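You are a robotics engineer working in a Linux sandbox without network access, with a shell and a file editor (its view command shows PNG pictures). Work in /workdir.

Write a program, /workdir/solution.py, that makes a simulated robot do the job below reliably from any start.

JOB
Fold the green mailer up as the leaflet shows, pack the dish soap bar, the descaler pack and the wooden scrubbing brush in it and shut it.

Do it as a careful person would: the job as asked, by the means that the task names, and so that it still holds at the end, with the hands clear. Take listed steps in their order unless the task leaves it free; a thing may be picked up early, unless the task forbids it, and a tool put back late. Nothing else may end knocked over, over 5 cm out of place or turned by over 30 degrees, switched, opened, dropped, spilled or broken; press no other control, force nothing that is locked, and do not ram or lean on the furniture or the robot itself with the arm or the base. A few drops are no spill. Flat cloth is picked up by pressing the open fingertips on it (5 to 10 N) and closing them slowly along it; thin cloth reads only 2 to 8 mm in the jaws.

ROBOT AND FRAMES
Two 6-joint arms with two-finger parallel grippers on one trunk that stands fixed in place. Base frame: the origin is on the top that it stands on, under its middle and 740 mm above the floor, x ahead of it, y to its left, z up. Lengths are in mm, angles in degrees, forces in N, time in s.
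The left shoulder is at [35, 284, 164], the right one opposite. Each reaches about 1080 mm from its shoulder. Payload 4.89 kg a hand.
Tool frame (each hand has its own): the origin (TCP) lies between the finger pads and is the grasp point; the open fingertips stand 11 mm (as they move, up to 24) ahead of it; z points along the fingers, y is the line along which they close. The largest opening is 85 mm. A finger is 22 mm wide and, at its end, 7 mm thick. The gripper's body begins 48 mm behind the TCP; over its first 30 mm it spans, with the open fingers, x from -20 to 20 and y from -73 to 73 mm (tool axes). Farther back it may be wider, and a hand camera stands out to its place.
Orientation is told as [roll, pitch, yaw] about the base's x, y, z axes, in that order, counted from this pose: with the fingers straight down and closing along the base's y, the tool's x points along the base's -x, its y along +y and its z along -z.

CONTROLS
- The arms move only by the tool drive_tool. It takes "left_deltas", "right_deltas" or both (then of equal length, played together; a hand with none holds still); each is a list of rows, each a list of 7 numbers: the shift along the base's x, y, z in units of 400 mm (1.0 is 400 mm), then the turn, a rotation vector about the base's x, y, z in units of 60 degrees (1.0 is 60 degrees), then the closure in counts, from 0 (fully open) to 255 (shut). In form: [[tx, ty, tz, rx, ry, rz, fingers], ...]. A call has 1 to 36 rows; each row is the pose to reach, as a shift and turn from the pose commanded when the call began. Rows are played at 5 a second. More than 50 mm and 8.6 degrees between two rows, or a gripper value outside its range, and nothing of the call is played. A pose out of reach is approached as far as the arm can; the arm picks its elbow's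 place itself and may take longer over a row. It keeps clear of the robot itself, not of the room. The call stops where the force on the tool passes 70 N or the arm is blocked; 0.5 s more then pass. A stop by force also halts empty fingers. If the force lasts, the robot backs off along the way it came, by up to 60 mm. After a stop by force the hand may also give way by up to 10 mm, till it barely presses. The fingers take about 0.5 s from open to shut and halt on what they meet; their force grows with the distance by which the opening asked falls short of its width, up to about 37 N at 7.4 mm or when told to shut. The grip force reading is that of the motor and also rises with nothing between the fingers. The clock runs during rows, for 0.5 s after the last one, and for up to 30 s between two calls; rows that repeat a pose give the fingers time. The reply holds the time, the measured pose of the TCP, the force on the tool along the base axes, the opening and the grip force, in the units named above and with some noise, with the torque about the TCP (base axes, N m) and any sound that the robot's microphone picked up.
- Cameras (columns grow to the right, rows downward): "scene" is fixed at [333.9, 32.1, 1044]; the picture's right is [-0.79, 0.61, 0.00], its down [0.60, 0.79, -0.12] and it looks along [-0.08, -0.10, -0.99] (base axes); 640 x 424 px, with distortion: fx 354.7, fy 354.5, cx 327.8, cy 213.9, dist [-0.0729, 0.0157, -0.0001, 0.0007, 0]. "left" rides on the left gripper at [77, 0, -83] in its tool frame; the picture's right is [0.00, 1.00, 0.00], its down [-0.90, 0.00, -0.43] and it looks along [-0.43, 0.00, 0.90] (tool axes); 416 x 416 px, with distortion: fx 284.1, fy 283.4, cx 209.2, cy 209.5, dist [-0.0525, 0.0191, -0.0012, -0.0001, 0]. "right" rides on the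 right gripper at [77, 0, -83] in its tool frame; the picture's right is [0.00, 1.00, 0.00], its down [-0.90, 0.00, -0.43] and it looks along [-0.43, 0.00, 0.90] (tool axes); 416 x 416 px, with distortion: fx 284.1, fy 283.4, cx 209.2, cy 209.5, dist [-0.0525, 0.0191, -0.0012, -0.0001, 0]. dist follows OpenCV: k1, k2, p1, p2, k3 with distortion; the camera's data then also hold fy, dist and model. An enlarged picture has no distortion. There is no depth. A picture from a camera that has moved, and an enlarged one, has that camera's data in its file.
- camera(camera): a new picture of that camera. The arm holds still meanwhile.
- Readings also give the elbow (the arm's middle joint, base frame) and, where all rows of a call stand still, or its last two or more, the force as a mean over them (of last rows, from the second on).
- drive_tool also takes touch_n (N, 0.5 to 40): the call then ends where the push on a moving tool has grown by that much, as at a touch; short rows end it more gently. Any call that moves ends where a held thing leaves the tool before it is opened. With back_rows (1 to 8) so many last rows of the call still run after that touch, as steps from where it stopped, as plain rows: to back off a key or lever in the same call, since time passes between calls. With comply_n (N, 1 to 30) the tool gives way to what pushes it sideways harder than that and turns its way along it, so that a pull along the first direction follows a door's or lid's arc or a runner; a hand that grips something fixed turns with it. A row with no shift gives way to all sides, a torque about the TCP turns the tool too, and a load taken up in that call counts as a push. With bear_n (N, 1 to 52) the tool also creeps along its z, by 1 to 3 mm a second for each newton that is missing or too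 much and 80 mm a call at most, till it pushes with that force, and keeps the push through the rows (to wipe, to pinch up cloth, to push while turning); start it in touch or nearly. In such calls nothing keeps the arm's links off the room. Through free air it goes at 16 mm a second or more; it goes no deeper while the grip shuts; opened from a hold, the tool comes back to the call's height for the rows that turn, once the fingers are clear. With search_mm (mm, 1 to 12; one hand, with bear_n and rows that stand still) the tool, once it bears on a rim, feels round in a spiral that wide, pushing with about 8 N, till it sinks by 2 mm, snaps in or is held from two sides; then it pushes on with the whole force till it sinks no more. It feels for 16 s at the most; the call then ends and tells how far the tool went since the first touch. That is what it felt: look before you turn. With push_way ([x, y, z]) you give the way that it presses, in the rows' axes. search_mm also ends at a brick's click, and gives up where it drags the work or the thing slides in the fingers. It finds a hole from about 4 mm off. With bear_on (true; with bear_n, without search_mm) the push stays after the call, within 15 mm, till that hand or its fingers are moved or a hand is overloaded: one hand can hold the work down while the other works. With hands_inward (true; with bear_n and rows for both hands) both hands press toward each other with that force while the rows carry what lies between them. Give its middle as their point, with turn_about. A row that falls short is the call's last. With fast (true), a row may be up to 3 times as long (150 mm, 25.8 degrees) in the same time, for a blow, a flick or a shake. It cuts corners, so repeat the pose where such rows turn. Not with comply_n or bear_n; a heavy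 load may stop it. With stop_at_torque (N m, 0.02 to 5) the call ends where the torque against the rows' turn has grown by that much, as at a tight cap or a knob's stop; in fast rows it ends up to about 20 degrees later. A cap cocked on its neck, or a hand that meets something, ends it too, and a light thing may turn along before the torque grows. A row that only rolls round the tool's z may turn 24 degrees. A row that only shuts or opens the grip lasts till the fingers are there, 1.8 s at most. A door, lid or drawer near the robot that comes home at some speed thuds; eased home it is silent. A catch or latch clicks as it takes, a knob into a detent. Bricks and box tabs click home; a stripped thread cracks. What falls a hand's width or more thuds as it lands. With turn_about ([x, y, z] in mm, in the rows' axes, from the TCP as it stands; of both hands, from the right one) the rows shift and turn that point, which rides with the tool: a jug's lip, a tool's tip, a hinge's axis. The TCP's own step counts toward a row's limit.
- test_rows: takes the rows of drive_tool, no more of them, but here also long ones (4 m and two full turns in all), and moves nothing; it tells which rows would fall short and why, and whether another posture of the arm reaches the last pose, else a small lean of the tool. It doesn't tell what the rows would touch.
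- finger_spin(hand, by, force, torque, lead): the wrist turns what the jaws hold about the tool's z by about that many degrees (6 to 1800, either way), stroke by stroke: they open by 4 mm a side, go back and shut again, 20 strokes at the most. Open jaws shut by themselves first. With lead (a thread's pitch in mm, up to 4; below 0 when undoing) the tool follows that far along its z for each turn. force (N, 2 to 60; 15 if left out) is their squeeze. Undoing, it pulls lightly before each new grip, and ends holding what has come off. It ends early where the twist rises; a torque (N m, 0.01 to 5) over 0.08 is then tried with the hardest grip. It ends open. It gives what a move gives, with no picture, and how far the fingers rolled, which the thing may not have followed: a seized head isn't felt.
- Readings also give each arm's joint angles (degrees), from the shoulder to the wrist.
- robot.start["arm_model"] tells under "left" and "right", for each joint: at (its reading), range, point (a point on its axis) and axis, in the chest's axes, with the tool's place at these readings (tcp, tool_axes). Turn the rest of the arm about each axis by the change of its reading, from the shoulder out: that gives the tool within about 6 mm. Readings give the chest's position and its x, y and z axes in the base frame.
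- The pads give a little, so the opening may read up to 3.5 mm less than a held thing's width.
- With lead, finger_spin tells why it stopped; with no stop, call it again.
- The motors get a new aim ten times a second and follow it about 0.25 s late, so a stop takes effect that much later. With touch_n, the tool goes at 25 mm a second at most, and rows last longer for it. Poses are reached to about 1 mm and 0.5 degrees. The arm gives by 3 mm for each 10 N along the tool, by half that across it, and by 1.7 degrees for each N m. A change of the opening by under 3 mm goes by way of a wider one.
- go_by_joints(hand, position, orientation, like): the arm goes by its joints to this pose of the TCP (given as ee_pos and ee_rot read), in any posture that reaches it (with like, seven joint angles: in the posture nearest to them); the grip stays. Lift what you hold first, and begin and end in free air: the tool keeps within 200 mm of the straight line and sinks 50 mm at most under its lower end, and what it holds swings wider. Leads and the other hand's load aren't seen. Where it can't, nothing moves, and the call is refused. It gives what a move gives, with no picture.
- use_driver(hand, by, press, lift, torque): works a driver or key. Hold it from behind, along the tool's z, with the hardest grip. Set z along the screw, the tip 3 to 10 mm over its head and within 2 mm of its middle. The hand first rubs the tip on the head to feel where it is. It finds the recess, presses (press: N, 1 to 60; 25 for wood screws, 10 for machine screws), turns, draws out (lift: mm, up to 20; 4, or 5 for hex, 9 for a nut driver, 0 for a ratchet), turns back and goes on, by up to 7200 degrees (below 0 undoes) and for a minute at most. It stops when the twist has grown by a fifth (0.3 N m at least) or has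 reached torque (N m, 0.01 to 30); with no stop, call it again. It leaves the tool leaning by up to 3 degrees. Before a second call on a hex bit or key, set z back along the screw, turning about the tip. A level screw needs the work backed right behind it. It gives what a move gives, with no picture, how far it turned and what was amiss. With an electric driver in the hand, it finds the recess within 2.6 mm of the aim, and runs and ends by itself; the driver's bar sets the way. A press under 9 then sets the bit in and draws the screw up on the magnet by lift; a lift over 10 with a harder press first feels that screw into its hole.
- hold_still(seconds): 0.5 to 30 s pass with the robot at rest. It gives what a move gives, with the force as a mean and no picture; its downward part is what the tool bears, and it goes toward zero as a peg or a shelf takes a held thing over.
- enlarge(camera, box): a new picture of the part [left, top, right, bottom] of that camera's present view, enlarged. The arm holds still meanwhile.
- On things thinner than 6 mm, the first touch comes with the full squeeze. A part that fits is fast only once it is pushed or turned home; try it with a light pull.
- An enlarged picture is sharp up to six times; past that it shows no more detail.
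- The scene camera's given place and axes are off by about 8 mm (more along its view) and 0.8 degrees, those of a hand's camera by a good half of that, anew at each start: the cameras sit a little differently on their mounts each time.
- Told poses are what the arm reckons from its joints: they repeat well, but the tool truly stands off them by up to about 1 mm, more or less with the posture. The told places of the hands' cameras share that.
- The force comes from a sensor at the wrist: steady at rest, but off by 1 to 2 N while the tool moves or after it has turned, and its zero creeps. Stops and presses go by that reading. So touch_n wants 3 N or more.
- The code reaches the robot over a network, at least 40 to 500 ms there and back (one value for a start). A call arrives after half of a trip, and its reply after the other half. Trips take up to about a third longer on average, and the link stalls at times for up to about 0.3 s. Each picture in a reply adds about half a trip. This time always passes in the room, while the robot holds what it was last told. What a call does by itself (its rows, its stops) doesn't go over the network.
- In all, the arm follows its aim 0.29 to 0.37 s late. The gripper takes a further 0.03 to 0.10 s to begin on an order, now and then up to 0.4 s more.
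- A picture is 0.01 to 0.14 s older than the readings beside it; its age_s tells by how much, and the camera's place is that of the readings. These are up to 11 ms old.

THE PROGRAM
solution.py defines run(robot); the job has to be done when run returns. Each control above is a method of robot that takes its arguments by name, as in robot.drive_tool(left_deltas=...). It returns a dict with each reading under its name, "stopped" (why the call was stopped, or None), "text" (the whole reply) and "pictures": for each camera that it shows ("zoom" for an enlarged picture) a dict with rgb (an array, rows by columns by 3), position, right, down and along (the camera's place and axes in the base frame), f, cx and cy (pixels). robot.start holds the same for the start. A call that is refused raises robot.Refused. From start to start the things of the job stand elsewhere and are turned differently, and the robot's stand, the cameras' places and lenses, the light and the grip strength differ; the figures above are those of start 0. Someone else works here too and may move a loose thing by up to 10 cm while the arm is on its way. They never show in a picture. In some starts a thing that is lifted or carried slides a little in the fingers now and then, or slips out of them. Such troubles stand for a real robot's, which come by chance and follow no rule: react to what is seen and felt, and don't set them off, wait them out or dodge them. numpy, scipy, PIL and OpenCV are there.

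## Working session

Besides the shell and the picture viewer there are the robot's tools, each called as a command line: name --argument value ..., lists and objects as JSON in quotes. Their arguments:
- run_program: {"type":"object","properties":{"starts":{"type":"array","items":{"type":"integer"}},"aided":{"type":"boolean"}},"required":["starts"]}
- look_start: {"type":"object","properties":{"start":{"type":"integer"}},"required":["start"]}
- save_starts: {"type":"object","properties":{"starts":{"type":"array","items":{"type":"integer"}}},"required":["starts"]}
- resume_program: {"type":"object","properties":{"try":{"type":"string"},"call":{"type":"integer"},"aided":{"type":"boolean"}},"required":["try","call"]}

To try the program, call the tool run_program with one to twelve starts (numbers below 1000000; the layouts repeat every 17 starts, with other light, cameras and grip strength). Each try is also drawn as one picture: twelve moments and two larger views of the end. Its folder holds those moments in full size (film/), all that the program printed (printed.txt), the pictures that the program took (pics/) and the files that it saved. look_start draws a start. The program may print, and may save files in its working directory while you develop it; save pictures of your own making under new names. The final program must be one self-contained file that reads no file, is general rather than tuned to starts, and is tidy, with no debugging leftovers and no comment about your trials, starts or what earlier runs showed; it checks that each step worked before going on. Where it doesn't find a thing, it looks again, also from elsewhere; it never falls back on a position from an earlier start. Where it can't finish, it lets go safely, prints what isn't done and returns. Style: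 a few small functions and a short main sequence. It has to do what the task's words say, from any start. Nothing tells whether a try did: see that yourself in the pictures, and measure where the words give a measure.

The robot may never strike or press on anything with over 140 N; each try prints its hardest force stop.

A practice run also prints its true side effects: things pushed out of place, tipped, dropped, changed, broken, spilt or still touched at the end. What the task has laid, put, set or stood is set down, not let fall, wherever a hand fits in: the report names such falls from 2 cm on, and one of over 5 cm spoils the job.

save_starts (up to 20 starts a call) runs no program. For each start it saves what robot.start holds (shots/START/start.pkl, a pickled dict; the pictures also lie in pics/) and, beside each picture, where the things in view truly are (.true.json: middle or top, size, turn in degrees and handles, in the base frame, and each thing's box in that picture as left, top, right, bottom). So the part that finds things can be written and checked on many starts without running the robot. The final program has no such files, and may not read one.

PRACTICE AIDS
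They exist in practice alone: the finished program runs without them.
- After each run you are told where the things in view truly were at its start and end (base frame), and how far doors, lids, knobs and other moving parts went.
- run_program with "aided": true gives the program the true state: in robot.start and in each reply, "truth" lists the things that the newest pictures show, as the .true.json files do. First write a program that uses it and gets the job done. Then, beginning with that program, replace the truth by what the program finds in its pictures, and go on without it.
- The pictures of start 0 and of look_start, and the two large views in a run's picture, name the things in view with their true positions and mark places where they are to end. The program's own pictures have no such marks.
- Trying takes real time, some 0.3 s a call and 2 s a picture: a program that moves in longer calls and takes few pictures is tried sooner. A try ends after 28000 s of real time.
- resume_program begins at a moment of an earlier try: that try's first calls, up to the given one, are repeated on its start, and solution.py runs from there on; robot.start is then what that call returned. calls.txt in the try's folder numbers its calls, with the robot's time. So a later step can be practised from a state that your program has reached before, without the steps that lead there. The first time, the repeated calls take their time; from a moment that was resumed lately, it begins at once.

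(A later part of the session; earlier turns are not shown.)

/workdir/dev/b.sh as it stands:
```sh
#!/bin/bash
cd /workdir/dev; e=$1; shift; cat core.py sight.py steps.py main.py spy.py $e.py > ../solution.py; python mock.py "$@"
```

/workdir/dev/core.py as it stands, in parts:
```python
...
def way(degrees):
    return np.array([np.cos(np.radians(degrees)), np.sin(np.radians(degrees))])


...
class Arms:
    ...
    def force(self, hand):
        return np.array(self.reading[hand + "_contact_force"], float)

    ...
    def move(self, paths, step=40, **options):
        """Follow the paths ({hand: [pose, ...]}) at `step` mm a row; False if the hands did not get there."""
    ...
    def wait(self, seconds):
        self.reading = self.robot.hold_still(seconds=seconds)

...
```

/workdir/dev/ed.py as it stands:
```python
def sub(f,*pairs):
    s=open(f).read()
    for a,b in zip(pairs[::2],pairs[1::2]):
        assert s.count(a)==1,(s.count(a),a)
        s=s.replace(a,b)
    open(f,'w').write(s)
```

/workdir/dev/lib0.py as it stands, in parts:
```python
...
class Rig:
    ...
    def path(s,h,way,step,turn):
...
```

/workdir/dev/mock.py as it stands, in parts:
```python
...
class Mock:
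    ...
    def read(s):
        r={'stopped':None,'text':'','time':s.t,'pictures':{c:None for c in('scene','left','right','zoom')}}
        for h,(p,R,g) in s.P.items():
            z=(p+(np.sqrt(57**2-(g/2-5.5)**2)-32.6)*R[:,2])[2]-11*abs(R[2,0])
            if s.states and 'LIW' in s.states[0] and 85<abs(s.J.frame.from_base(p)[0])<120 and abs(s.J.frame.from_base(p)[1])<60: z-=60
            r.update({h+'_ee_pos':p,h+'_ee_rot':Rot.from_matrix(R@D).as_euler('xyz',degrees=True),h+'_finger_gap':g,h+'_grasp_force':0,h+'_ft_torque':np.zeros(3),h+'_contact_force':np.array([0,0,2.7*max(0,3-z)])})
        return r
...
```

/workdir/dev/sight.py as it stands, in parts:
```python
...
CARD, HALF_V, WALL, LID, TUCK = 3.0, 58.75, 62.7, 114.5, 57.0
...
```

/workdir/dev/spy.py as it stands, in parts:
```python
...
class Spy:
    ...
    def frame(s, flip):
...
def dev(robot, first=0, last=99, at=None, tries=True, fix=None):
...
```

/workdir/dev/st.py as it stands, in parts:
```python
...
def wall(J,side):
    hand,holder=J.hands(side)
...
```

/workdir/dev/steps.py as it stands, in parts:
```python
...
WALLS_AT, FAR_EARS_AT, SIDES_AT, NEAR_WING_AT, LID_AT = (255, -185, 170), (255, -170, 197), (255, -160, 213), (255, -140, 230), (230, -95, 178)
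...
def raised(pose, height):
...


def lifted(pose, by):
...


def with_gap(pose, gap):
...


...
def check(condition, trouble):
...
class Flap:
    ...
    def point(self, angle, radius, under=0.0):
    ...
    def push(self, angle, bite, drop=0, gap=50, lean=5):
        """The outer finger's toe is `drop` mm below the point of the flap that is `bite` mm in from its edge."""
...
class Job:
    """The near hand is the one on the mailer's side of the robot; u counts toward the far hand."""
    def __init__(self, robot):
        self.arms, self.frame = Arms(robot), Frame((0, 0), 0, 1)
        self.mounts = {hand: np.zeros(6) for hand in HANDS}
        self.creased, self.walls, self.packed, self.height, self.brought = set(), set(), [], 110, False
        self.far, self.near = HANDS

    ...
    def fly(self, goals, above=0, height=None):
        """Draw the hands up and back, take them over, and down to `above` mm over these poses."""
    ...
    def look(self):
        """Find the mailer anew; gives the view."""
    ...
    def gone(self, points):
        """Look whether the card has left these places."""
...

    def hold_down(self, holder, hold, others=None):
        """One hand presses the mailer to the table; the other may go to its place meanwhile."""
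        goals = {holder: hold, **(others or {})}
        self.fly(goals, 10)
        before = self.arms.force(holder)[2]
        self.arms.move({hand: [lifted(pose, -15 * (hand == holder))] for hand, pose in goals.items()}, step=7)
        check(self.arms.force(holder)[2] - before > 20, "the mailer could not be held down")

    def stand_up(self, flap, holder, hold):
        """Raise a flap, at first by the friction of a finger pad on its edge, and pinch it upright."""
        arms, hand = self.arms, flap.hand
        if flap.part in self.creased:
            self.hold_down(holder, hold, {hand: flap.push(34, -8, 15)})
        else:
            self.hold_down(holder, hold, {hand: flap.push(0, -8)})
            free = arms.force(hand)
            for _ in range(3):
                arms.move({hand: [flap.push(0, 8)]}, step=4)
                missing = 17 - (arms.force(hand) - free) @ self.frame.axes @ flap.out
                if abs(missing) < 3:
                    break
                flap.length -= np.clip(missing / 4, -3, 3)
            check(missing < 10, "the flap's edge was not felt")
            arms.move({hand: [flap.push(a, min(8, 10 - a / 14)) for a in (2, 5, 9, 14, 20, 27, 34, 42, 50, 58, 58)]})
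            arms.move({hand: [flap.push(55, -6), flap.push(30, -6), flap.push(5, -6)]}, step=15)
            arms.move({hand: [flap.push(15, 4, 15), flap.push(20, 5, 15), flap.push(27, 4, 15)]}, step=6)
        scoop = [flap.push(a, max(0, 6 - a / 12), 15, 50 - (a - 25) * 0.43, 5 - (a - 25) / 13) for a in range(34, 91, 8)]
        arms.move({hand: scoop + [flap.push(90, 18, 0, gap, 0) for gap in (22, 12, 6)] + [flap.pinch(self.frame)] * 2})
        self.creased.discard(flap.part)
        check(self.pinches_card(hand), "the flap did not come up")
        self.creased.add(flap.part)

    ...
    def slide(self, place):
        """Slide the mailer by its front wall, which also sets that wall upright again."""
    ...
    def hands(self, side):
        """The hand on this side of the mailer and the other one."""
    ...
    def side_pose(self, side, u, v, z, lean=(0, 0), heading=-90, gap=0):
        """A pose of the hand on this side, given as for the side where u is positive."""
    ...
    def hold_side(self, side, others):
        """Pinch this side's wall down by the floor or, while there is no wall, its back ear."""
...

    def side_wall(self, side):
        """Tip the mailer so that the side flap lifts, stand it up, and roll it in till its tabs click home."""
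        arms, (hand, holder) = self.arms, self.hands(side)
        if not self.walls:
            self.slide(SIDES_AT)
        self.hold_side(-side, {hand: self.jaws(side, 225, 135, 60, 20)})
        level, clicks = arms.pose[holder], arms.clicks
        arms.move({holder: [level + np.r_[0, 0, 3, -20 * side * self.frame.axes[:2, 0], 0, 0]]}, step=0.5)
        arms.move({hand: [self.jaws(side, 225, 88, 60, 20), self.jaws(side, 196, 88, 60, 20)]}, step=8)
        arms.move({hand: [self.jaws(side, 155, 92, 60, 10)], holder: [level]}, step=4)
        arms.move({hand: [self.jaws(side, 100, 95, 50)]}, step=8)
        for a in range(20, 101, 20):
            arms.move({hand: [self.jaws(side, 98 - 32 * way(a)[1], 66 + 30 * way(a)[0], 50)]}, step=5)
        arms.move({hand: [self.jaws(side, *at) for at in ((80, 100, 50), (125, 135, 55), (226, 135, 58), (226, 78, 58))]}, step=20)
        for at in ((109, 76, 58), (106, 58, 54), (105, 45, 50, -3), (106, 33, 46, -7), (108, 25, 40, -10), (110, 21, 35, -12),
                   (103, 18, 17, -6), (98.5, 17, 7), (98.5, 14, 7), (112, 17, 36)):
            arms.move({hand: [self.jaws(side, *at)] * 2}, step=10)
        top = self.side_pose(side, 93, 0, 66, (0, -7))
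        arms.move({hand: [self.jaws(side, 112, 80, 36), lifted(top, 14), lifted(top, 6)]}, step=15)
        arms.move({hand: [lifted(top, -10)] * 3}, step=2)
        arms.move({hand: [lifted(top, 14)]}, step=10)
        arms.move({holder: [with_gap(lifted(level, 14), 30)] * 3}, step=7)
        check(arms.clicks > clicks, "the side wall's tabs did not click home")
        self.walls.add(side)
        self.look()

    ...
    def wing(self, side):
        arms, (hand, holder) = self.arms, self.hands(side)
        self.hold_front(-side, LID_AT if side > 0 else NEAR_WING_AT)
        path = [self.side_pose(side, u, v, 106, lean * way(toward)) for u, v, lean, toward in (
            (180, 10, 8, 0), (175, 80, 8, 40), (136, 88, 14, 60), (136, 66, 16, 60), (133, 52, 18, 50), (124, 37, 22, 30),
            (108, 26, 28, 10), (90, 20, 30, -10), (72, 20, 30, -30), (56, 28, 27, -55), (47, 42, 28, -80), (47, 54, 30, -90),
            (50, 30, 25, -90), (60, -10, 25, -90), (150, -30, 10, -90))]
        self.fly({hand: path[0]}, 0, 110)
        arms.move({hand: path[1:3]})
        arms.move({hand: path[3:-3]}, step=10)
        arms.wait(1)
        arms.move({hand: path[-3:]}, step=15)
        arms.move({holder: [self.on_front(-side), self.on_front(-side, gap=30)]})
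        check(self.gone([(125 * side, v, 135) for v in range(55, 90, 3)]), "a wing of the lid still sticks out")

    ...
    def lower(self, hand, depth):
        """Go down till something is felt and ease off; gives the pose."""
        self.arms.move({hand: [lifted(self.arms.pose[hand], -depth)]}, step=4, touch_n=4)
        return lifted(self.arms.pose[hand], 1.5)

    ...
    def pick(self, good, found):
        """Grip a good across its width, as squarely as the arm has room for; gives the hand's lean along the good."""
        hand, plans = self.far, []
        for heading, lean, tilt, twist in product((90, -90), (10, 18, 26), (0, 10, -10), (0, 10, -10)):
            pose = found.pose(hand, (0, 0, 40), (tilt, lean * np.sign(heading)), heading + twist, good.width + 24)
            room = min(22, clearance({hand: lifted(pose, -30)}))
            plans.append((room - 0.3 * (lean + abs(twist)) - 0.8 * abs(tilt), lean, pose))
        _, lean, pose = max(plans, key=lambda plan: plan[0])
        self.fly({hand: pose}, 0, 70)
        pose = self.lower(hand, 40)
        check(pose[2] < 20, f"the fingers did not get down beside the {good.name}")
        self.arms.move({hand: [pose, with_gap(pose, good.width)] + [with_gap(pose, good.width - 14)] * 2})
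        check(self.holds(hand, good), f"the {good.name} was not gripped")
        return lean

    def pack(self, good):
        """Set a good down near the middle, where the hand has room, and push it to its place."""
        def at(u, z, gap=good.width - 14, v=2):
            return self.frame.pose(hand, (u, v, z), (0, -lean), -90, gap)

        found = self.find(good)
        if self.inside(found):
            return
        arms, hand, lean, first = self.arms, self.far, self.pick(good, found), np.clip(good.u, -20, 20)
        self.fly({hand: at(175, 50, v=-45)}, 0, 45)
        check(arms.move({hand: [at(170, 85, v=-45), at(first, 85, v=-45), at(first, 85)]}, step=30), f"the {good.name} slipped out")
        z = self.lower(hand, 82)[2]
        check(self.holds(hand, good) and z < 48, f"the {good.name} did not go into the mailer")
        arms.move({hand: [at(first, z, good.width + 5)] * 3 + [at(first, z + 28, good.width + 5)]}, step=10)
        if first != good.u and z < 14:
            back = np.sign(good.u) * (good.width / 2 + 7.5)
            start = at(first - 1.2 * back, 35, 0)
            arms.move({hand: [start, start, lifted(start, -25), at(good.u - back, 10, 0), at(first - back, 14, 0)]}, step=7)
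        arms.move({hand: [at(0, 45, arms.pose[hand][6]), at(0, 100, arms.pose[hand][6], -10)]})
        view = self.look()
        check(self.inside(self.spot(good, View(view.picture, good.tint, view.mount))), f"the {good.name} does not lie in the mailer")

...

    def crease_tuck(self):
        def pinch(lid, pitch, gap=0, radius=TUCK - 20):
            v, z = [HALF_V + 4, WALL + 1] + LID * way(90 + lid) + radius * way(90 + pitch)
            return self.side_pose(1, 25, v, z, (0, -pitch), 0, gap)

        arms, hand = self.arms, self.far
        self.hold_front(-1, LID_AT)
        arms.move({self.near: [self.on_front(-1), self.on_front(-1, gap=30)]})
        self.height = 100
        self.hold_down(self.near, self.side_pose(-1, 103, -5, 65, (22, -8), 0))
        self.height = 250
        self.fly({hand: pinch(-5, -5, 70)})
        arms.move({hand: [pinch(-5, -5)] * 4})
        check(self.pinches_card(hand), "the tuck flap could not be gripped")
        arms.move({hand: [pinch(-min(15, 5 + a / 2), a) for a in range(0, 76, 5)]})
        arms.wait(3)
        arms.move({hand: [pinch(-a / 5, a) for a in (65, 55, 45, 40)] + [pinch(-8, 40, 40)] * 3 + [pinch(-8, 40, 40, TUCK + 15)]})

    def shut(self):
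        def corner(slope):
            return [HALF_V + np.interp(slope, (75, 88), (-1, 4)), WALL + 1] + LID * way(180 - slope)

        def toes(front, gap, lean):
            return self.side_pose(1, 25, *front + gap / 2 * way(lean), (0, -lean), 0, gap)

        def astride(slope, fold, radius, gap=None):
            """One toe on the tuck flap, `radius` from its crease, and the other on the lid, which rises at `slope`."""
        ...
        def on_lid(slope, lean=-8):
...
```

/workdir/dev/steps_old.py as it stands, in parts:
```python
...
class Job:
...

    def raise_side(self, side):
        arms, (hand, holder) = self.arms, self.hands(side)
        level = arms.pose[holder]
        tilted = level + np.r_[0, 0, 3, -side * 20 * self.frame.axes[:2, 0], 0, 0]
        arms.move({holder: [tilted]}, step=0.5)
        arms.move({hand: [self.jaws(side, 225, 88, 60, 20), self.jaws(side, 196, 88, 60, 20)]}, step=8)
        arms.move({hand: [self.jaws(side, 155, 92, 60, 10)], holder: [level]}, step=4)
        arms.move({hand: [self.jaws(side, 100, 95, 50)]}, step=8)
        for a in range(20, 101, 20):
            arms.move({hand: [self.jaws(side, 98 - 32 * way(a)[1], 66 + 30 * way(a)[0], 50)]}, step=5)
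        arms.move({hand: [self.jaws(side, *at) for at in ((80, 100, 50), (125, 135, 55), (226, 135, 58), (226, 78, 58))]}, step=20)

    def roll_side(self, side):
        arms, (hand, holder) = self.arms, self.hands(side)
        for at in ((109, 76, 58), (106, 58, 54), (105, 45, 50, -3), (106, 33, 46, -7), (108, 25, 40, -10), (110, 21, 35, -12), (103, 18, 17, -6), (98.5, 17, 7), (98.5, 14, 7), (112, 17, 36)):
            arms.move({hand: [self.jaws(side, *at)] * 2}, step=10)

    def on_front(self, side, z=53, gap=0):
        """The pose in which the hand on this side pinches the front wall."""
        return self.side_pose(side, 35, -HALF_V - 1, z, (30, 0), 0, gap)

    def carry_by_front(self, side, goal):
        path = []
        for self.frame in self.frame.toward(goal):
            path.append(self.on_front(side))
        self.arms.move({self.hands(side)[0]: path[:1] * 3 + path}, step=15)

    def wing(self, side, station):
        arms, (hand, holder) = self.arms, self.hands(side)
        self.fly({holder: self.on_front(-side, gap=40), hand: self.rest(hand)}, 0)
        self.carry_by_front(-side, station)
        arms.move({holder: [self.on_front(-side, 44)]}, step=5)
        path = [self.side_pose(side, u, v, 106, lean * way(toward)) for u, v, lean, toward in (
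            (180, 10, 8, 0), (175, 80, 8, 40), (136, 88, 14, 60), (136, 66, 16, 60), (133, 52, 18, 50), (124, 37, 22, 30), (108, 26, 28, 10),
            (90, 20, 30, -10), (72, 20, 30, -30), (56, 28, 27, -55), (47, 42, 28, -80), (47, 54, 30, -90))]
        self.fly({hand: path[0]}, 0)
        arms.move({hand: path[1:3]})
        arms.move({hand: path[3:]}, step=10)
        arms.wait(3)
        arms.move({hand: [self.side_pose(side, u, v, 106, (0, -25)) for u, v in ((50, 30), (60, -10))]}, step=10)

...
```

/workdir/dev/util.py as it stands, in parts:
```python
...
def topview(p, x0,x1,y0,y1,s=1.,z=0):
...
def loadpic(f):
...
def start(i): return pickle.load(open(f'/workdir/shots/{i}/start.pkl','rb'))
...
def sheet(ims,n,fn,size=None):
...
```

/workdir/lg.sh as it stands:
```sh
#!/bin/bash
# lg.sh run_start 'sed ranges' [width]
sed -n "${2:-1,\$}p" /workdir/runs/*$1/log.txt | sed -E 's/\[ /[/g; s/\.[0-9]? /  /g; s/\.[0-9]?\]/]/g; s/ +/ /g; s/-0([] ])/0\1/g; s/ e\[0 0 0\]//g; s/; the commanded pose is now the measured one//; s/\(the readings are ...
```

```bash
cd /workdir; for s in 1 3 4 5 9; do ./lg.sh 030_start$s '/== 10/,/== 13/' 150| grep -E "board\[" ; done; ./lg.sh 030_start1 '/^#160 /,/^#163 /' 130; ./lg.sh 030_start4 '/== 13/,/^#272/' | sed -E 's/\[.stopped.*left the tool.\]/LEFT/; s/ (pack|bar|brush)\[\S+//g; s/<[a-z_]+//' | awk 'NR<7 || NR>24'; grep -h "leaflet" runs/030_start15/log.txt | cut -c1-60;  ./lg.sh 030_start4 '/== 1 /,/== 2/' | grep -E "SEE|mailer\["; grep -c . runs/029_start2/calls.txt; sed -n 1,5p runs/029_start2/calls.txt | cut -c1-200
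```

```text
#156 fly<view L e[1 0 0] g85 F[0 1 2] R e[-1 0 0] g49 F[0 0 0] | board[262,206,5],-137,0
#162 pick<pack L g41 F[0 0 0] R F[0 0 0] | board[254,215,5],-136,0 pack[311,154,20],-139,0 bar[205,266,18],-133,0 brush[254,214,19],-139,0
#178 pick<pack L g47 F[0 0 -1] R F[0 0 0] | board[246,221,5],-137,0 bar[205,266,23],-133,0 brush[247,220,19],-140,0
#180 pick<pack L g47 F[0 0 0] R F[0 0 0] | board[163,223,5],-51,0 bar[116,180,21],-56,1 brush[160,220,19],-54,0
#197 pick<pack L g36 F[0 0 -1 ] R F[0 0 0 ] | board[159,219,5],-50,0 brush[161,219,21],-54,0
#173 pick<pack L g42 F[0 0 -1] R F[1 0 -1] | board[223,255,5],-168,0 pack[237,193,20],-171,0 bar[208,328,18],-165,0 brush[223,258,19],-171,0
#189 pick<pack L g46 F[0 0 -1] R F[0 0 -1 ] | board[223,248,5],-169,0 bar[208,331,21],-175,4 brush[223,252,19],-172,0
#206 pick<pack L g36 F[0 0 0] R F[1 0 0] | board[219,243,5],-169,0 brush[220,220,20],143,0
#161 pick<pack L g42 F[0 0 0] R F[0 0 0] | board[273,216,5],174,0 pack[263,134,20],173,0 bar[280,288,18],177,0 brush[273,218,19],170,0
#177 pick<pack L g46 F[0 0 0] R F[0 0 0] | board[271,205,5],174,0 bar[281,288,21],167,1 brush[271,206,19],170,0
#194 pick<pack L g35 F[0 0 0] R F[0 0 0] | board[271,216,5],173,0 brush[270,204,21],179,1
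#157 fly<view L g85 F[-1 0 -1] R g50 F[0 0 0] | board[268,200,5],-56,0
#179 pick<pack L g46 F[0 0 -1] R F[0 0 0] | board[276,206,5],-56,0 bar[208,159,21],-53,0 brush[276,206,19],-59,0
#160 fly<pick L e[0 0 0 ] g66 F[-1 7 5 ] R F[0 0 0] |
#161 lower<pick L e[0 0 10] g66 F[0 -1 1] R F[0 0 0] | ["stopped in row 10 (left hand): the force on the tool changed by as much a
#162 pick<pack L g41 F[0 0 0] R F[0 0 0] | board[254,215,5],-136,0 pack[311,154,20],-139,0 bar[205,266,18],-133,0 brush[254,214,19
#163 fly<pack L g41 F[0 0 0] R F[0 1 0] | pack[281,80,58],178,1
== 13 fold the tuck flap @215
#216 fly L e[0 1 0] g50 F[1 2 4] R g40 F[0 0 -1] |
#217 hold_front L F[1 2 4] R g2 F[0 0 -1] |
#218 hold_front L F[1 2 4] R e[0 0 7] g3 F[0 4 22] |
#219 crease_tuck L F[1 2 4] R g29 F[0 0 -1] |
#220 fly L F[1 2 4] R g0 F[0 0 -1] |
#238 shut L e[0 -1 1] g43 F[1 -1 6] R F[0 3 39] | L47
#239 shut L e[0 -1 1] g43 F[1 -1 5] R F[0 2 38] | L56
#240 shut L e[0 -1 1] g41 F[0 -3 6] R F[0 3 40] | L64
#241 shut L e[0 0 1 ] g37 F[1 0 3] R F[-1 2 40] | L68
#242 shut L e[0 0 1] g60 F[1 1 3] R F[-1 2 40] | L73 TF102
#243 shut L e[0 0 2] g60 F[0 0 5 ] R F[-1 2 40] | L79 TF99
#244 shut L e[0 2 7 ] g62 F[5 10 19] R F[-1 2 40] |
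#245 shut L e[0 1 2] g64 F[0 6 7] R F[0 0 37] | mailer[241,-95,2],84,0
#246 shut L F[0 5 6] R F[1 -1 37] |
#247 shut L g61 F[0 0 2] R F[0 -2 35] |
#248 shut L F[0 0 3] R F[0 -1 37] |
#249 shut L e[0 0 0 ] g60 F[0 1 1] R e[0 0 0 ] g0 F[0 -1 -3 ] |
#250 shut L F[0 1 1] R F[0 -1 -2] |
 FAIL the lid does not stay shut
#251 let_go L g80 F[0 1 0] R F[0 -1 -3] | BW91
#252 let_go L F[0 1 1] R g20 F[0 0 -1] |
#253 fly L g50 F[1 2 4] R g50 F[1 0 -1] |
#254 fly L g85 F[3 2 5] R g50 F[0 0 -1] |
#255 view left |
 SEE mailer 0,146 [241,3 -92,9] 173,2 err [-1,1 0,2] -0,8 
#256 shut L g70 F[0 0 1] R F[1 0 -1] |
#257 shut L e[0 0 0 ] g70 F[0 1 1] R F[0 0 -1] |
#258 shut L g70 F[0 1 1] R F[1 0 -1] |
#259 shut L g70 F[1 1 1] R F[1 0 0] |
#260 shut L g70 F[0 1 1] R F[1 0 -1] |
#261 shut L g70 F[0 1 1 ] R F[0 0 -1 ] |
#262 shut L g60 F[1 1 1] R F[1 0 -1] |
#263 shut L g39 F[0 1 1] R F[0 0 -1 ] |
#264 shut L g40 F[0 1 1] R F[1 0 -1] |
#265 shut L g41 F[1 1 1] R F[1 0 -1] |
#266 shut L g41 F[1 1 1] R F[1 0 -1 ] |
#267 shut L g41 F[1 0 1] R F[0 0 -1] |
#268 shut L g41 F[1 1 1] R F[0 0 -1] |
#269 shut L e[0 0 2] g42 F[2 -1 6] R F[0 0 -1] |
#270 shut L e[0 0 1] g36 F[1 1 3] R F[0 0 -1] |
#271 shut L e[0 0 1] g61 F[0 1 3] R F[0 0 -1] | mailer[258,-93,8],79,7
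#272 shut L g60 F[1 1 1 ] R F[0 0 -1 ] | mailer[260,-93,2],79,0
#9 t24 hold_down<stand_up L e[ 0.6 -0.4 0.8] g50.1 F[-1.9 -7
#105 t329 fly<let_go L e[-0.5 0.5 0.4] g50.4 F[0.1 0.4 0. ] 
#10 shove<bring L g0 F[0 -4 -2] R F[0 0 0] | mailer[82,-167,2],70,0
#12 fly<view L g85 F[0 -2 -4] R g50 F[0 0 0] | mailer[82,-165,2],70,0
 SEE mailer 0,077 [ 82,2 -164,3] 159,8 err [-0,7 -0,1] -0,2 [-4,38, 2,82, -1,97, -0,36, -0,22, -0,1]
#27 bring L F[0 0 0] R e[0 1 1] g3 F[0 2 6] | mailer[250,-184,2],80,0 FW86
#28 bring L F[0 0 0] R g50 F[0 0 0] | mailer[236,-181,2],80,0 FW45
 SEE mailer 0,121 [235,3 -179,9] 169,9 err [-0,9 -0,9] -0,1 
248
1 0.1 s camera
2 5.6 s drive_tool
3 5.8 s camera
4 9.9 s drive_tool
5 10.0 s camera
```

```bash
cd /workdir; ls runs/030_start4/film | tr '\n' ' '; ls runs/030_start4/pics/*.png | tail -5; grep -E "^#(215|243|244|245|251|269|270|271|272|273|274) " runs/030_start4/log.txt | cut -c1-250; grep -oE "^#[0-9]+|[LR]LW[0-9-]+|[LR]IW[0-9]+|BW[0-9]+|FW[0-9]+" runs/030_start4/log.txt | awk '/^#/{n=$0;next}{printf "%s:%s ",n,$0}' | tail -c 300; cd dev; python -c "
import util,glob
from PIL import Image
util.sheet([Image.open(f).crop((90,30,330,270)).point(lambda v:255*(v/255)**.6) for f in sorted(glob.glob('../runs/030_start4/pics/*left.png'))[-3:]],3,'a.png',480)"
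```

```text
00_0s.png 01_26s.png 02_67s.png 03_92s.png 04_128s.png 05_198s.png 06_251s.png 07_363s.png 08_452s.png 09_568s.png 10_784s.png 11_804s.png runs/030_start4/pics/244_left.png
runs/030_start4/pics/257_left.png
runs/030_start4/pics/299_left.png
runs/030_start4/pics/327_left.png
runs/030_start4/pics/331_scene.png
#215 t0 view<look left |
#243 t709 shut L e[-0.2 0.7 2.1] g60.5 F[0.7 0.6 5. ] R F[-1.3 2. 40.7] | L79 TF99
#244 t710 shut L e[-0.2 2.6 7. ] g62.6 F[ 5.3 10. 19.3] R F[-1.2 2.1 40.4] |
#245 t712 shut L e[-0.2 1.7 2.3] g64.1 F[0. 6. 7.] R F[ 0.9 -0.9 37.9] | pack[-55,-4,12],171,0 bar[58,-10,12],176,0 mailer[241,-95,2],84,0 brush[1,-9,13],174,0
#251 t730 let_go L e[0.4 0.4 0.6] g80.3 F[0.7 1.3 0.8] R F[ 0.3 -1.1 -3.1] | BW91
#269 t767 shut L e[ 0. -0.7 2.8] g42.5 F[ 2. -1.4 6.5] R F[ 0.7 -0.5 -1.1] |
#270 t769 shut L e[0.3 0.9 1.2] g36.7 F[1.7 1.9 3.3] R F[ 0.5 -0. -1.1] |
#271 t771 shut L e[0.1 0.2 1.6] g61.9 F[0.7 1.9 3.6] R F[ 0.7 0.3 -1.3] | pack[-53,-8,20],165,7 bar[58,-18,17],171,7 mailer[258,-93,8],79,7 brush[3,-14,19],168,7
#272 t772 shut L e[0.2 0.5 0.8] g60.8 F[1. 1.2 1. ] R F[ 0.7 0.1 -1. ] | pack[-53,-9,12],165,0 bar[59,-19,12],171,0 mailer[260,-93,2],79,0 brush[2,-16,13],168,0
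#273 t774 shut L e[ 0.1 -0.3 2. ] g60.5 F[1.2 1.2 4.6] R F[ 1. -0.3 -1.2] | L83 TF96
#274 t775 shut L e[ 0.4 -0. 1.2] g60.5 F[0.6 0.8 4.4] R F[ 1. 0.2 -1.2] | L91 TF89
8 #104:LIW67 #106:LIW103 #107:LIW110 #108:LIW105 #109:LIW102 #111:LIW86 #120:RIW6 #122:RIW8 #123:RIW12 #127:RIW2 #128:RIW5 #129:RIW8 #130:RIW27 #131:RIW46 #132:RIW60 #133:RIW67 #134:RIW103 #135:RIW110 #136:RIW100 #139:RIW87 #145:FW88 #149:LLW172 #151:LLW96 #160:RLW172 #162:RLW96 #231:BW88 #251:BW91 
```

View /workdir/dev/a.png

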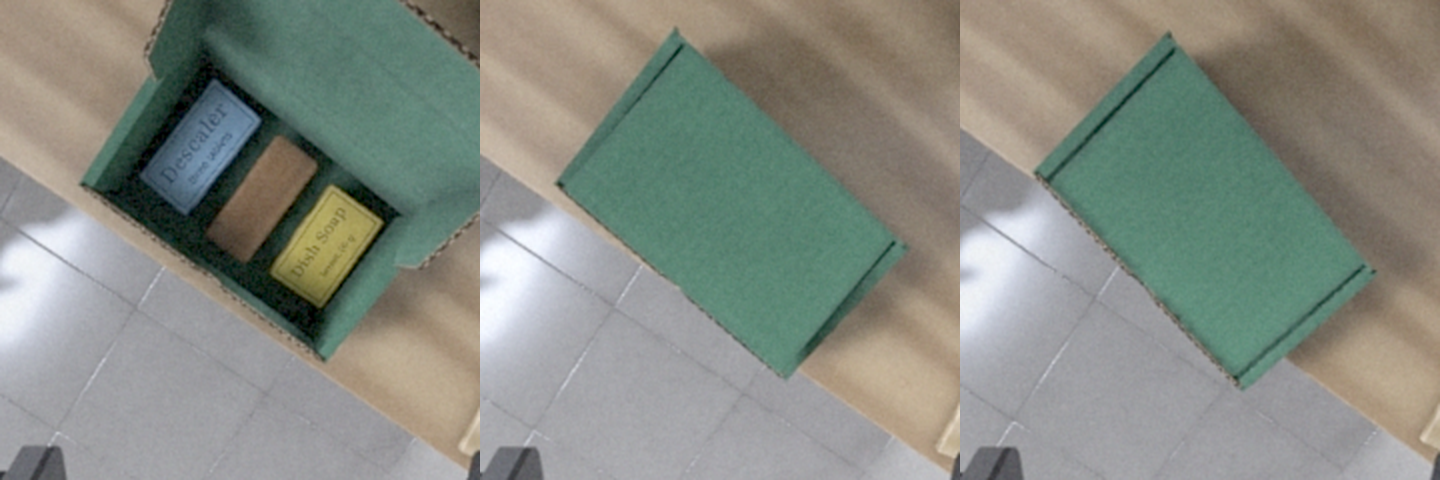

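```bash
cd /workdir; ./lg.sh 030_start4 '/== 12/,/^#207/' 170; for s in 1 3 5 9; do ./lg.sh 030_start$s '/== 10/,/== 13/' 170| grep -E "^#[0-9]+ (fly<view|fly<pick|lower<pick|view).*(pack|bar|brush)\[" | sed -E 's/ L e?g?.*\|//'; done; ls runs/030_start15/film runs/029_start2/film| tr '\n' ' '; cd dev; python -c "
import util,glob,numpy as np,cv2
ims=[]
for r in ('030_start15','029_start2'):
  p=util.loadpic(f'../runs/{r}/pics/000_scene.png')
  for f in sorted(glob.glob(f'../runs/{r}/film/*'))[:6]:
    p['rgb']=cv2.resize(cv2.imread(f),p['rgb'].shape[1::-1])[...,::-1].copy(); im=util.topview(p,100,750,-300,450,3.2)
    for x in (400,500): cv2.line(im,(0,int((750-x)/3.2)),(999,int((750-x)/3.2)),(255,255,0))
    ims.append(im)
util.sheet(ims,6,'a.png')"
```

```text
== 12 pack the wooden scrubbing brush @199
#200 fly<view L g85 F[1 3 4] R e[0 0 0 ] g50 F[0 0 -1] |
#201 view<find left |
 SEE brush 0,147 [219, 219,1] 142,4 err [-0,9 -0,6] -0,6 
#202 fly<view L e[0 0 0 ] g85 F[1 2 4] R g50 F[1 0 0] |
#203 view<find left |
 SEE brush 0,156 [218,9 220, ] 142,5 err [-1,5 -1,3] -0,5 
#204 fly<pick L g60 F[2 5 9] R F[1 -1 0] |
#205 lower<pick L e[0 0 10] g60 F[0 0 1] R F[1 0 0] | ["stopped in row 10 (left hand): the force on the tool changed by as much as was asked; the commanded pose now lies 
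#206 pick<pack L g36 F[0 0 0] R F[1 0 0] | board[219,243,5],-169,0 brush[220,220,20],143,0
#207 fly<pack L g36 F[-2 -3 -8] R F[1 0 0] | brush[267,115,56],-96,15
runs/029_start2/film: 00_0s.png 01_20s.png 02_47s.png 03_90s.png 04_128s.png 05_170s.png 06_224s.png 07_283s.png 08_354s.png 09_496s.png 10_619s.png 11_704s.png  runs/030_start15/film: 00_0s.png 01_14s.png 02_36s.png 03_54s.png 04_78s.png 05_109s.png 06_140s.png 07_169s.png 08_213s.png 09_243s.png 10_292s.png 11_338s.png 
```

View /workdir/dev/a.png

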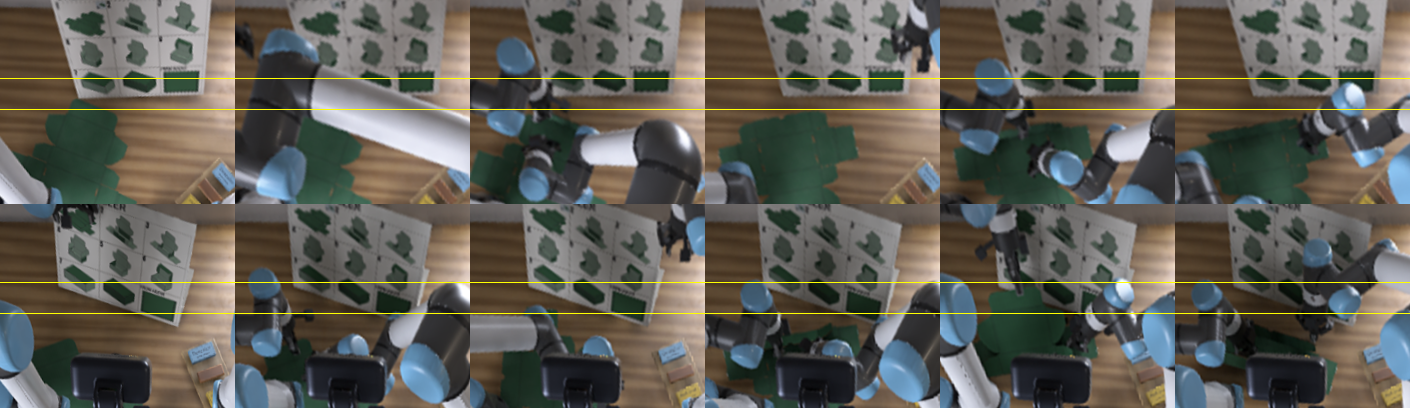

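```bash
cd /workdir; ./lg.sh 030_start4 '/^#186/,/^#197/' 190 | sed -E 's/ R F\[[^]]*\]//'; for s in 1 3 4 5 9; do ./lg.sh 030_start$s '/== 10/,/== 13/' 170| grep -E "^#[0-9]+ (lower<pack)" | sed -E 's/ R F.*\|//; s/\[".*//'; done
```

```text
#186 view<find left |
 SEE bar 0,424 [207,6 330,6] 14,0 err [2,7 -0,3] -1,0 
#187 fly<pick L g69 F[3 5 9] |
#188 lower<pick L e[0 0 10] g70 F[0 0 1 ] | ["stopped in row 10 (left hand): the force on the tool changed by as much as was asked; the commanded pose now lies on the row's line, 
#189 pick<pack L g46 F[0 0 -1] | board[223,248,5],-169,0 bar[208,331,21],-175,4 brush[223,252,19],-172,0
#190 fly<pack L e[0 0 0 ] g46 F[0 -4 -7] | bar[264,172,55],-60,47 brush[219,218,19],143,0
#191 fly<pack L g46 F[-2 -5 -10] | bar[283,79,59],177,1
#192 pack L g46 F[-2 -6 -10] | bar[20,2,94],177,1
#193 lower<pack L e[0 0 3] g46 F[0 0 1] | bar[19,2,16],177,1 ["stopped in row 21 (left hand): the force on the tool changed by as much as was asked; the commanded pose now lies o
#194 pack L g51 F[0 0 0 ] | bar[19,1,12],177,0
#195 pack L g0 F[0 0 0] | bar[50,2,12],-179,0
#196 pack L g0 F[0 0 0] |
#197 fly<view L e[0 0 0 ] g85 F[1 4 6] R g50 F[1 0 0] |
#165 lower<pack L g41 F[0 0 0] pack[-19,3,12],178,1 
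#181 lower<pack L e[0 0 8] g47 F[0 0 0] bar[20,2,16],179,9 
#197 lower<pack L e[0 0 11] g36 F[0 0 1] brush[-3,2,23],178,0 
#167 lower<pack L e[0 0 6] g42 F[0 0 1] pack[-21,3,12],-2,0 
#184 lower<pack L g46 F[0 0 2 ] bar[19,0,12],0,0
#201 lower<pack L e[0 0 12] g36 F[-1 0 2] brush[-2,0,24],-2,0 
#176 lower<pack L g42 F[0 0 0] pack[-20,2,12],178,0 
#193 lower<pack L e[0 0 3] g46 F[0 0 1] bar[19,2,16],177,1 
#210 lower<pack L e[0 0 1] g36 F[0 0 0] pack[-53,2,12],174,0 bar[53,2,12],-179,0 brush[-1,1,13],177,0 
#164 lower<pack L g42 F[0 0 0] pack[-19,2,12],-2,0 
#181 lower<pack L e[0 0 3] g45 F[0 0 1 ] bar[21,1,12],178,0 
#197 lower<pack L e[0 0 12] g35 F[0 0 1] brush[-2,1,23],178,1 
#166 lower<pack L e[0 0 2] g42 F[0 0 0] pack[-20,2,12],178,0 
#183 lower<pack L g46 F[0 0 0] bar[20,0,13],-2,0 
#200 lower<pack L e[0 0 12 ] g36 F[-1 0 1] brush[-2,-1,24],-2,0 
```

```bash
cd /workdir/dev; python - <<'E'
from ed import sub
s=open('steps.py').read()
a=s.index('    def side_wall(self, side):'); b=s.index('    # Wings')
s=s[:a]+'''    def raise_side(self, side):
        """Tip the mailer so that the side flap lifts, stand the flap up and bend its upper half inward."""
        arms, (hand, holder) = self.arms, self.hands(side)
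        level = arms.pose[holder]
        arms.move({holder: [level + np.r_[0, 0, 3, -20 * side * self.frame.axes[:2, 0], 0, 0]]}, step=0.5)
        arms.move({hand: [self.jaws(side, 225, 88, 60, 20), self.jaws(side, 196, 88, 60, 20)]}, step=8)
        arms.move({hand: [self.jaws(side, 155, 92, 60, 10)], holder: [level]}, step=4)
        arms.move({hand: [self.jaws(side, 100, 95, 50)]}, step=8)
        for a in range(20, 101, 20):
            arms.move({hand: [self.jaws(side, 98 - 32 * way(a)[1], 66 + 30 * way(a)[0], 50)]}, step=5)
        arms.move({hand: [self.jaws(side, *at) for at in ((80, 100, 50), (125, 135, 55), (226, 135, 58), (226, 78, 58))]}, step=20)
        arms.move({hand: [self.jaws(side, 109, 76, 58)] * 2}, step=10)

    def roll_in(self, side):
        """Roll the side flap over the ears, squeeze it and press it down; True if its tabs clicked home."""
        arms, hand, clicks = self.arms, self.hands(side)[0], self.arms.clicks
        for at in ((106, 58, 54), (105, 45, 50, -3), (106, 33, 46, -7), (108, 25, 40, -10), (110, 21, 35, -12),
                   (103, 19, 17, -6), (99, 19, 7), (95.5, 19, 0), (99, 14, 7), (112, 17, 36)):
            arms.move({hand: [self.jaws(side, *at)] * 2}, step=10)
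        top = self.side_pose(side, 93, 0, 66, (0, -7))
        arms.move({hand: [self.jaws(side, 112, 85, 36), lifted(top, 19), lifted(top, 6)]}, step=15)
        arms.move({hand: [lifted(top, -10)] * 3}, step=2)
        arms.move({hand: [lifted(top, 25)]}, step=10)
        return arms.clicks > clicks

    def side_wall(self, side):
        arms, (hand, holder) = self.arms, self.hands(side)
        if not self.walls:
            self.slide(SIDES_AT)
        self.hold_side(-side, {hand: self.jaws(side, 225, 135, 60, 20)})
        self.raise_side(side)
        for tries_left in (2, 1, 0):
            if self.roll_in(side):
                break
            check(tries_left, "the side wall's tabs did not click home")
            arms.move({hand: [self.jaws(side, *at) for at in ((155, 95, 85), (150, 45, 85), (125, 55, 85), (104, 58, 80))]}, step=10)
        arms.move({holder: [with_gap(lifted(arms.pose[holder], 14), 30)] * 3}, step=7)
        self.walls.add(side)
        self.look()

'''+s[b:]
a=s.index('    def shut(self):')
s=s[:a]+'''    def on_lid(self, slope, toe, gap, lean):
        """The pose whose front toe is at `toe` (v, z) from the tuck flap's crease, while the lid rises at `slope`."""
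        crease = [HALF_V + np.interp(slope, (75, 88), (-1, 4)), WALL + 1] + LID * way(180 - slope)
        return self.side_pose(1, 25, *crease + toe + gap / 2 * way(lean), (0, -lean), 0, gap)

    def swing_lid(self):
        """Lead the lid down with one toe on it and the other on the tuck flap, which is bent in to pass the front wall."""
        def astride(slope, fold, radius, gap=None):
            lean = np.interp(slope, (30, 70), (22, 0))
            toe = radius * way(180 - slope + fold) + CARD / 2 * way(90 - slope + fold)
            return self.on_lid(slope, toe, gap or (2 + radius * way(fold)[1]) / way(slope + lean)[1], lean)

        self.arms.move({self.far: [raised(self.arms.pose[self.far], 250), raised(astride(97, 25, 44, 70), 245)]})
        for at in ((97, 25, 42, 70), (95, 42, 39, 70), (88, 55, 38, 70), (83, 70, 38, 70), (80, 85, 38, 70), (78, 100, 38, 60),
                   (76, 106, 38), (70, 108, 38), (60, 108, 38), (50, 108, 37), (40, 108, 35), (30, 108, 33), (23, 107, 28), (19, 103, 22)):
            self.arms.move({self.far: [astride(*at)]}, step=6)
        self.lid_down = True

    def shut(self):
        arms, hand = self.arms, self.far
        *path, ease = (self.on_lid(slope, [0, 2] - 25 * way(180 - slope) - 60 * way(lean), 60, lean)
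                       for slope, lean in ((14, 12), (8, 0), (3, -8), (-2, -8), (6, -8)))
        self.hold_box({hand: path[0]}) if self.lid_down else self.swing_lid()
        for pose in path:
            arms.move({hand: [pose]}, step=5)
        arms.wait(8)
        pressed = arms.force(hand)[2]
        arms.move({hand: [ease]}, step=4)
        arms.wait(1)
        eased = arms.force(hand)[2]
        arms.move({hand: [lifted(ease, 80)], self.near: [lifted(arms.pose[self.near], 40)]}, step=10)
        arms.wait(1)
        check(pressed - arms.force(hand)[2] < 20 and eased - arms.force(hand)[2] < 1.2, "the lid does not stay shut")
        check(self.gone([(u, v, 60) for u in (-40, 0, 40) for v in (-80, 80)]), "the tuck flap did not go in")
'''
open('steps.py','w').write(s)
sub('steps.py',
'''        self.height = 100
        self.hold_down(self.near, self.side_pose(-1, 103, -5, 65, (22, -8), 0))
        self.height = 250
''','''        self.hold_box()
''',
'''    def crease_tuck(self):
''','''    def hold_box(self, others=None):
        self.hold_down(self.near, self.side_pose(-1, 103, -5, 65, (22, -8), 0), others, 100)

    def crease_tuck(self):
''',
'def hold_down(self, holder, hold, others=None):','def hold_down(self, holder, hold, others=None, height=None):',
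'self.fly(goals, 10)','self.fly(goals, 10, height)',
'self.creased, self.walls, self.packed, self.height, self.brought = set(), set(), [], 110, False','self.creased, self.walls, self.packed = set(), set(), []\n        self.height, self.brought, self.lid_down = 110, False, False',
'{hand: flap.push(0, -8)})\n            free','{hand: flap.push(0, -6, 2)})\n            free',
'[flap.push(0, 8)]','[flap.push(0, 8, 2)]',
'missing = 17 -','missing = 18 -',
'''        arms.move({hand: path[3:-3]}, step=10)
        arms.wait(1)
        arms.move({hand: path[-3:]}, step=15)
''','''        arms.move({hand: path[3:8]}, step=10)
        arms.move({hand: path[8:-1]}, step=10)
        arms.move({hand: path[-1:]})
''',
'''        return lifted(self.arms.pose[hand], 1.5)''','''        return lifted(self.arms.pose[hand], 2)''',
'[pose, with_gap(pose, good.width)] + [with_gap(pose, good.width - 14)] * 2','[lifted(pose, 5)] * 3 + [with_gap(pose, good.width)] + [with_gap(pose, good.width - 14)] * 2',
'at(175, 50, v=-45)}, 0, 45)','at(175, 60, v=-45)}, 0, 60)',
'[at(first, z, good.width + 5)] * 3 +','[at(first, z)] * 2 + [at(first, z, good.width + 5)] * 3 +',
'(good.width / 2 + 7.5)','(good.width / 2 + 11)',
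'1.2 * back','1.08 * back')
E
cat > f1.py <<'E'
def run(robot):
    t = [t for t in robot.start['truth'] if t['name'] == 'green mailer'][0]
    if t['centre'][0] == 179:
        j = Job.jaws; n = [0]
        def jaws(s, side, u, z, gap, lean=0):
            if (u, z) == (95.5, 19) and not n[0]: n[0] = 1; return j(s, side, 103, 19, 14)
            if (u, gap) == (99, 7) and n[0] < 2: n[0] += z == 14; return j(s, side, 103, 19, 14)
            return j(s, side, u, z, gap, lean)
        Job.jaws = jaws
    dev(robot)
E
./b.sh f1 6 10 11 12 13 14 | cut -c1-200 | grep -E "^[0-9]|pack|shut|swing|Error|Trace"
```

```text
6 t=747 {'hold_down:493<ears:614': (3, 'left mast'), 'ears:615': (8, 'left mast')}
   lower:936<pack:768 l:pad/floor3
   pack:770 l:pad/floor3
10 t=741 {'hold_down:493<ears:614': (3, 'left mast'), 'ears:615': (8, 'left mast')}
11 t=745 {'hold_down:493<ears:614': (3, 'left mast'), 'ears:615': (8, 'left mast')}
12 t=738 {'hold_down:493<ears:614': (3, 'left mast'), 'ears:615': (8, 'left mast')}
   lower:936<pack:768 l:pad/floor3
   pack:770 l:pad/floor3
13 t=754 {'hold_down:493<ears:614': (3, 'left mast'), 'ears:615': (8, 'left mast')}
14 t=758 {'hold_down:493<ears:614': (3, 'left mast'), 'ears:615': (8, 'left mast')}
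```

```bash
cd /workdir/dev; python - <<'E'
from ed import sub
sub('steps.py','and z < 14:','and z < 20:')
E
./b.sh f1
```

```text
(no output)
```

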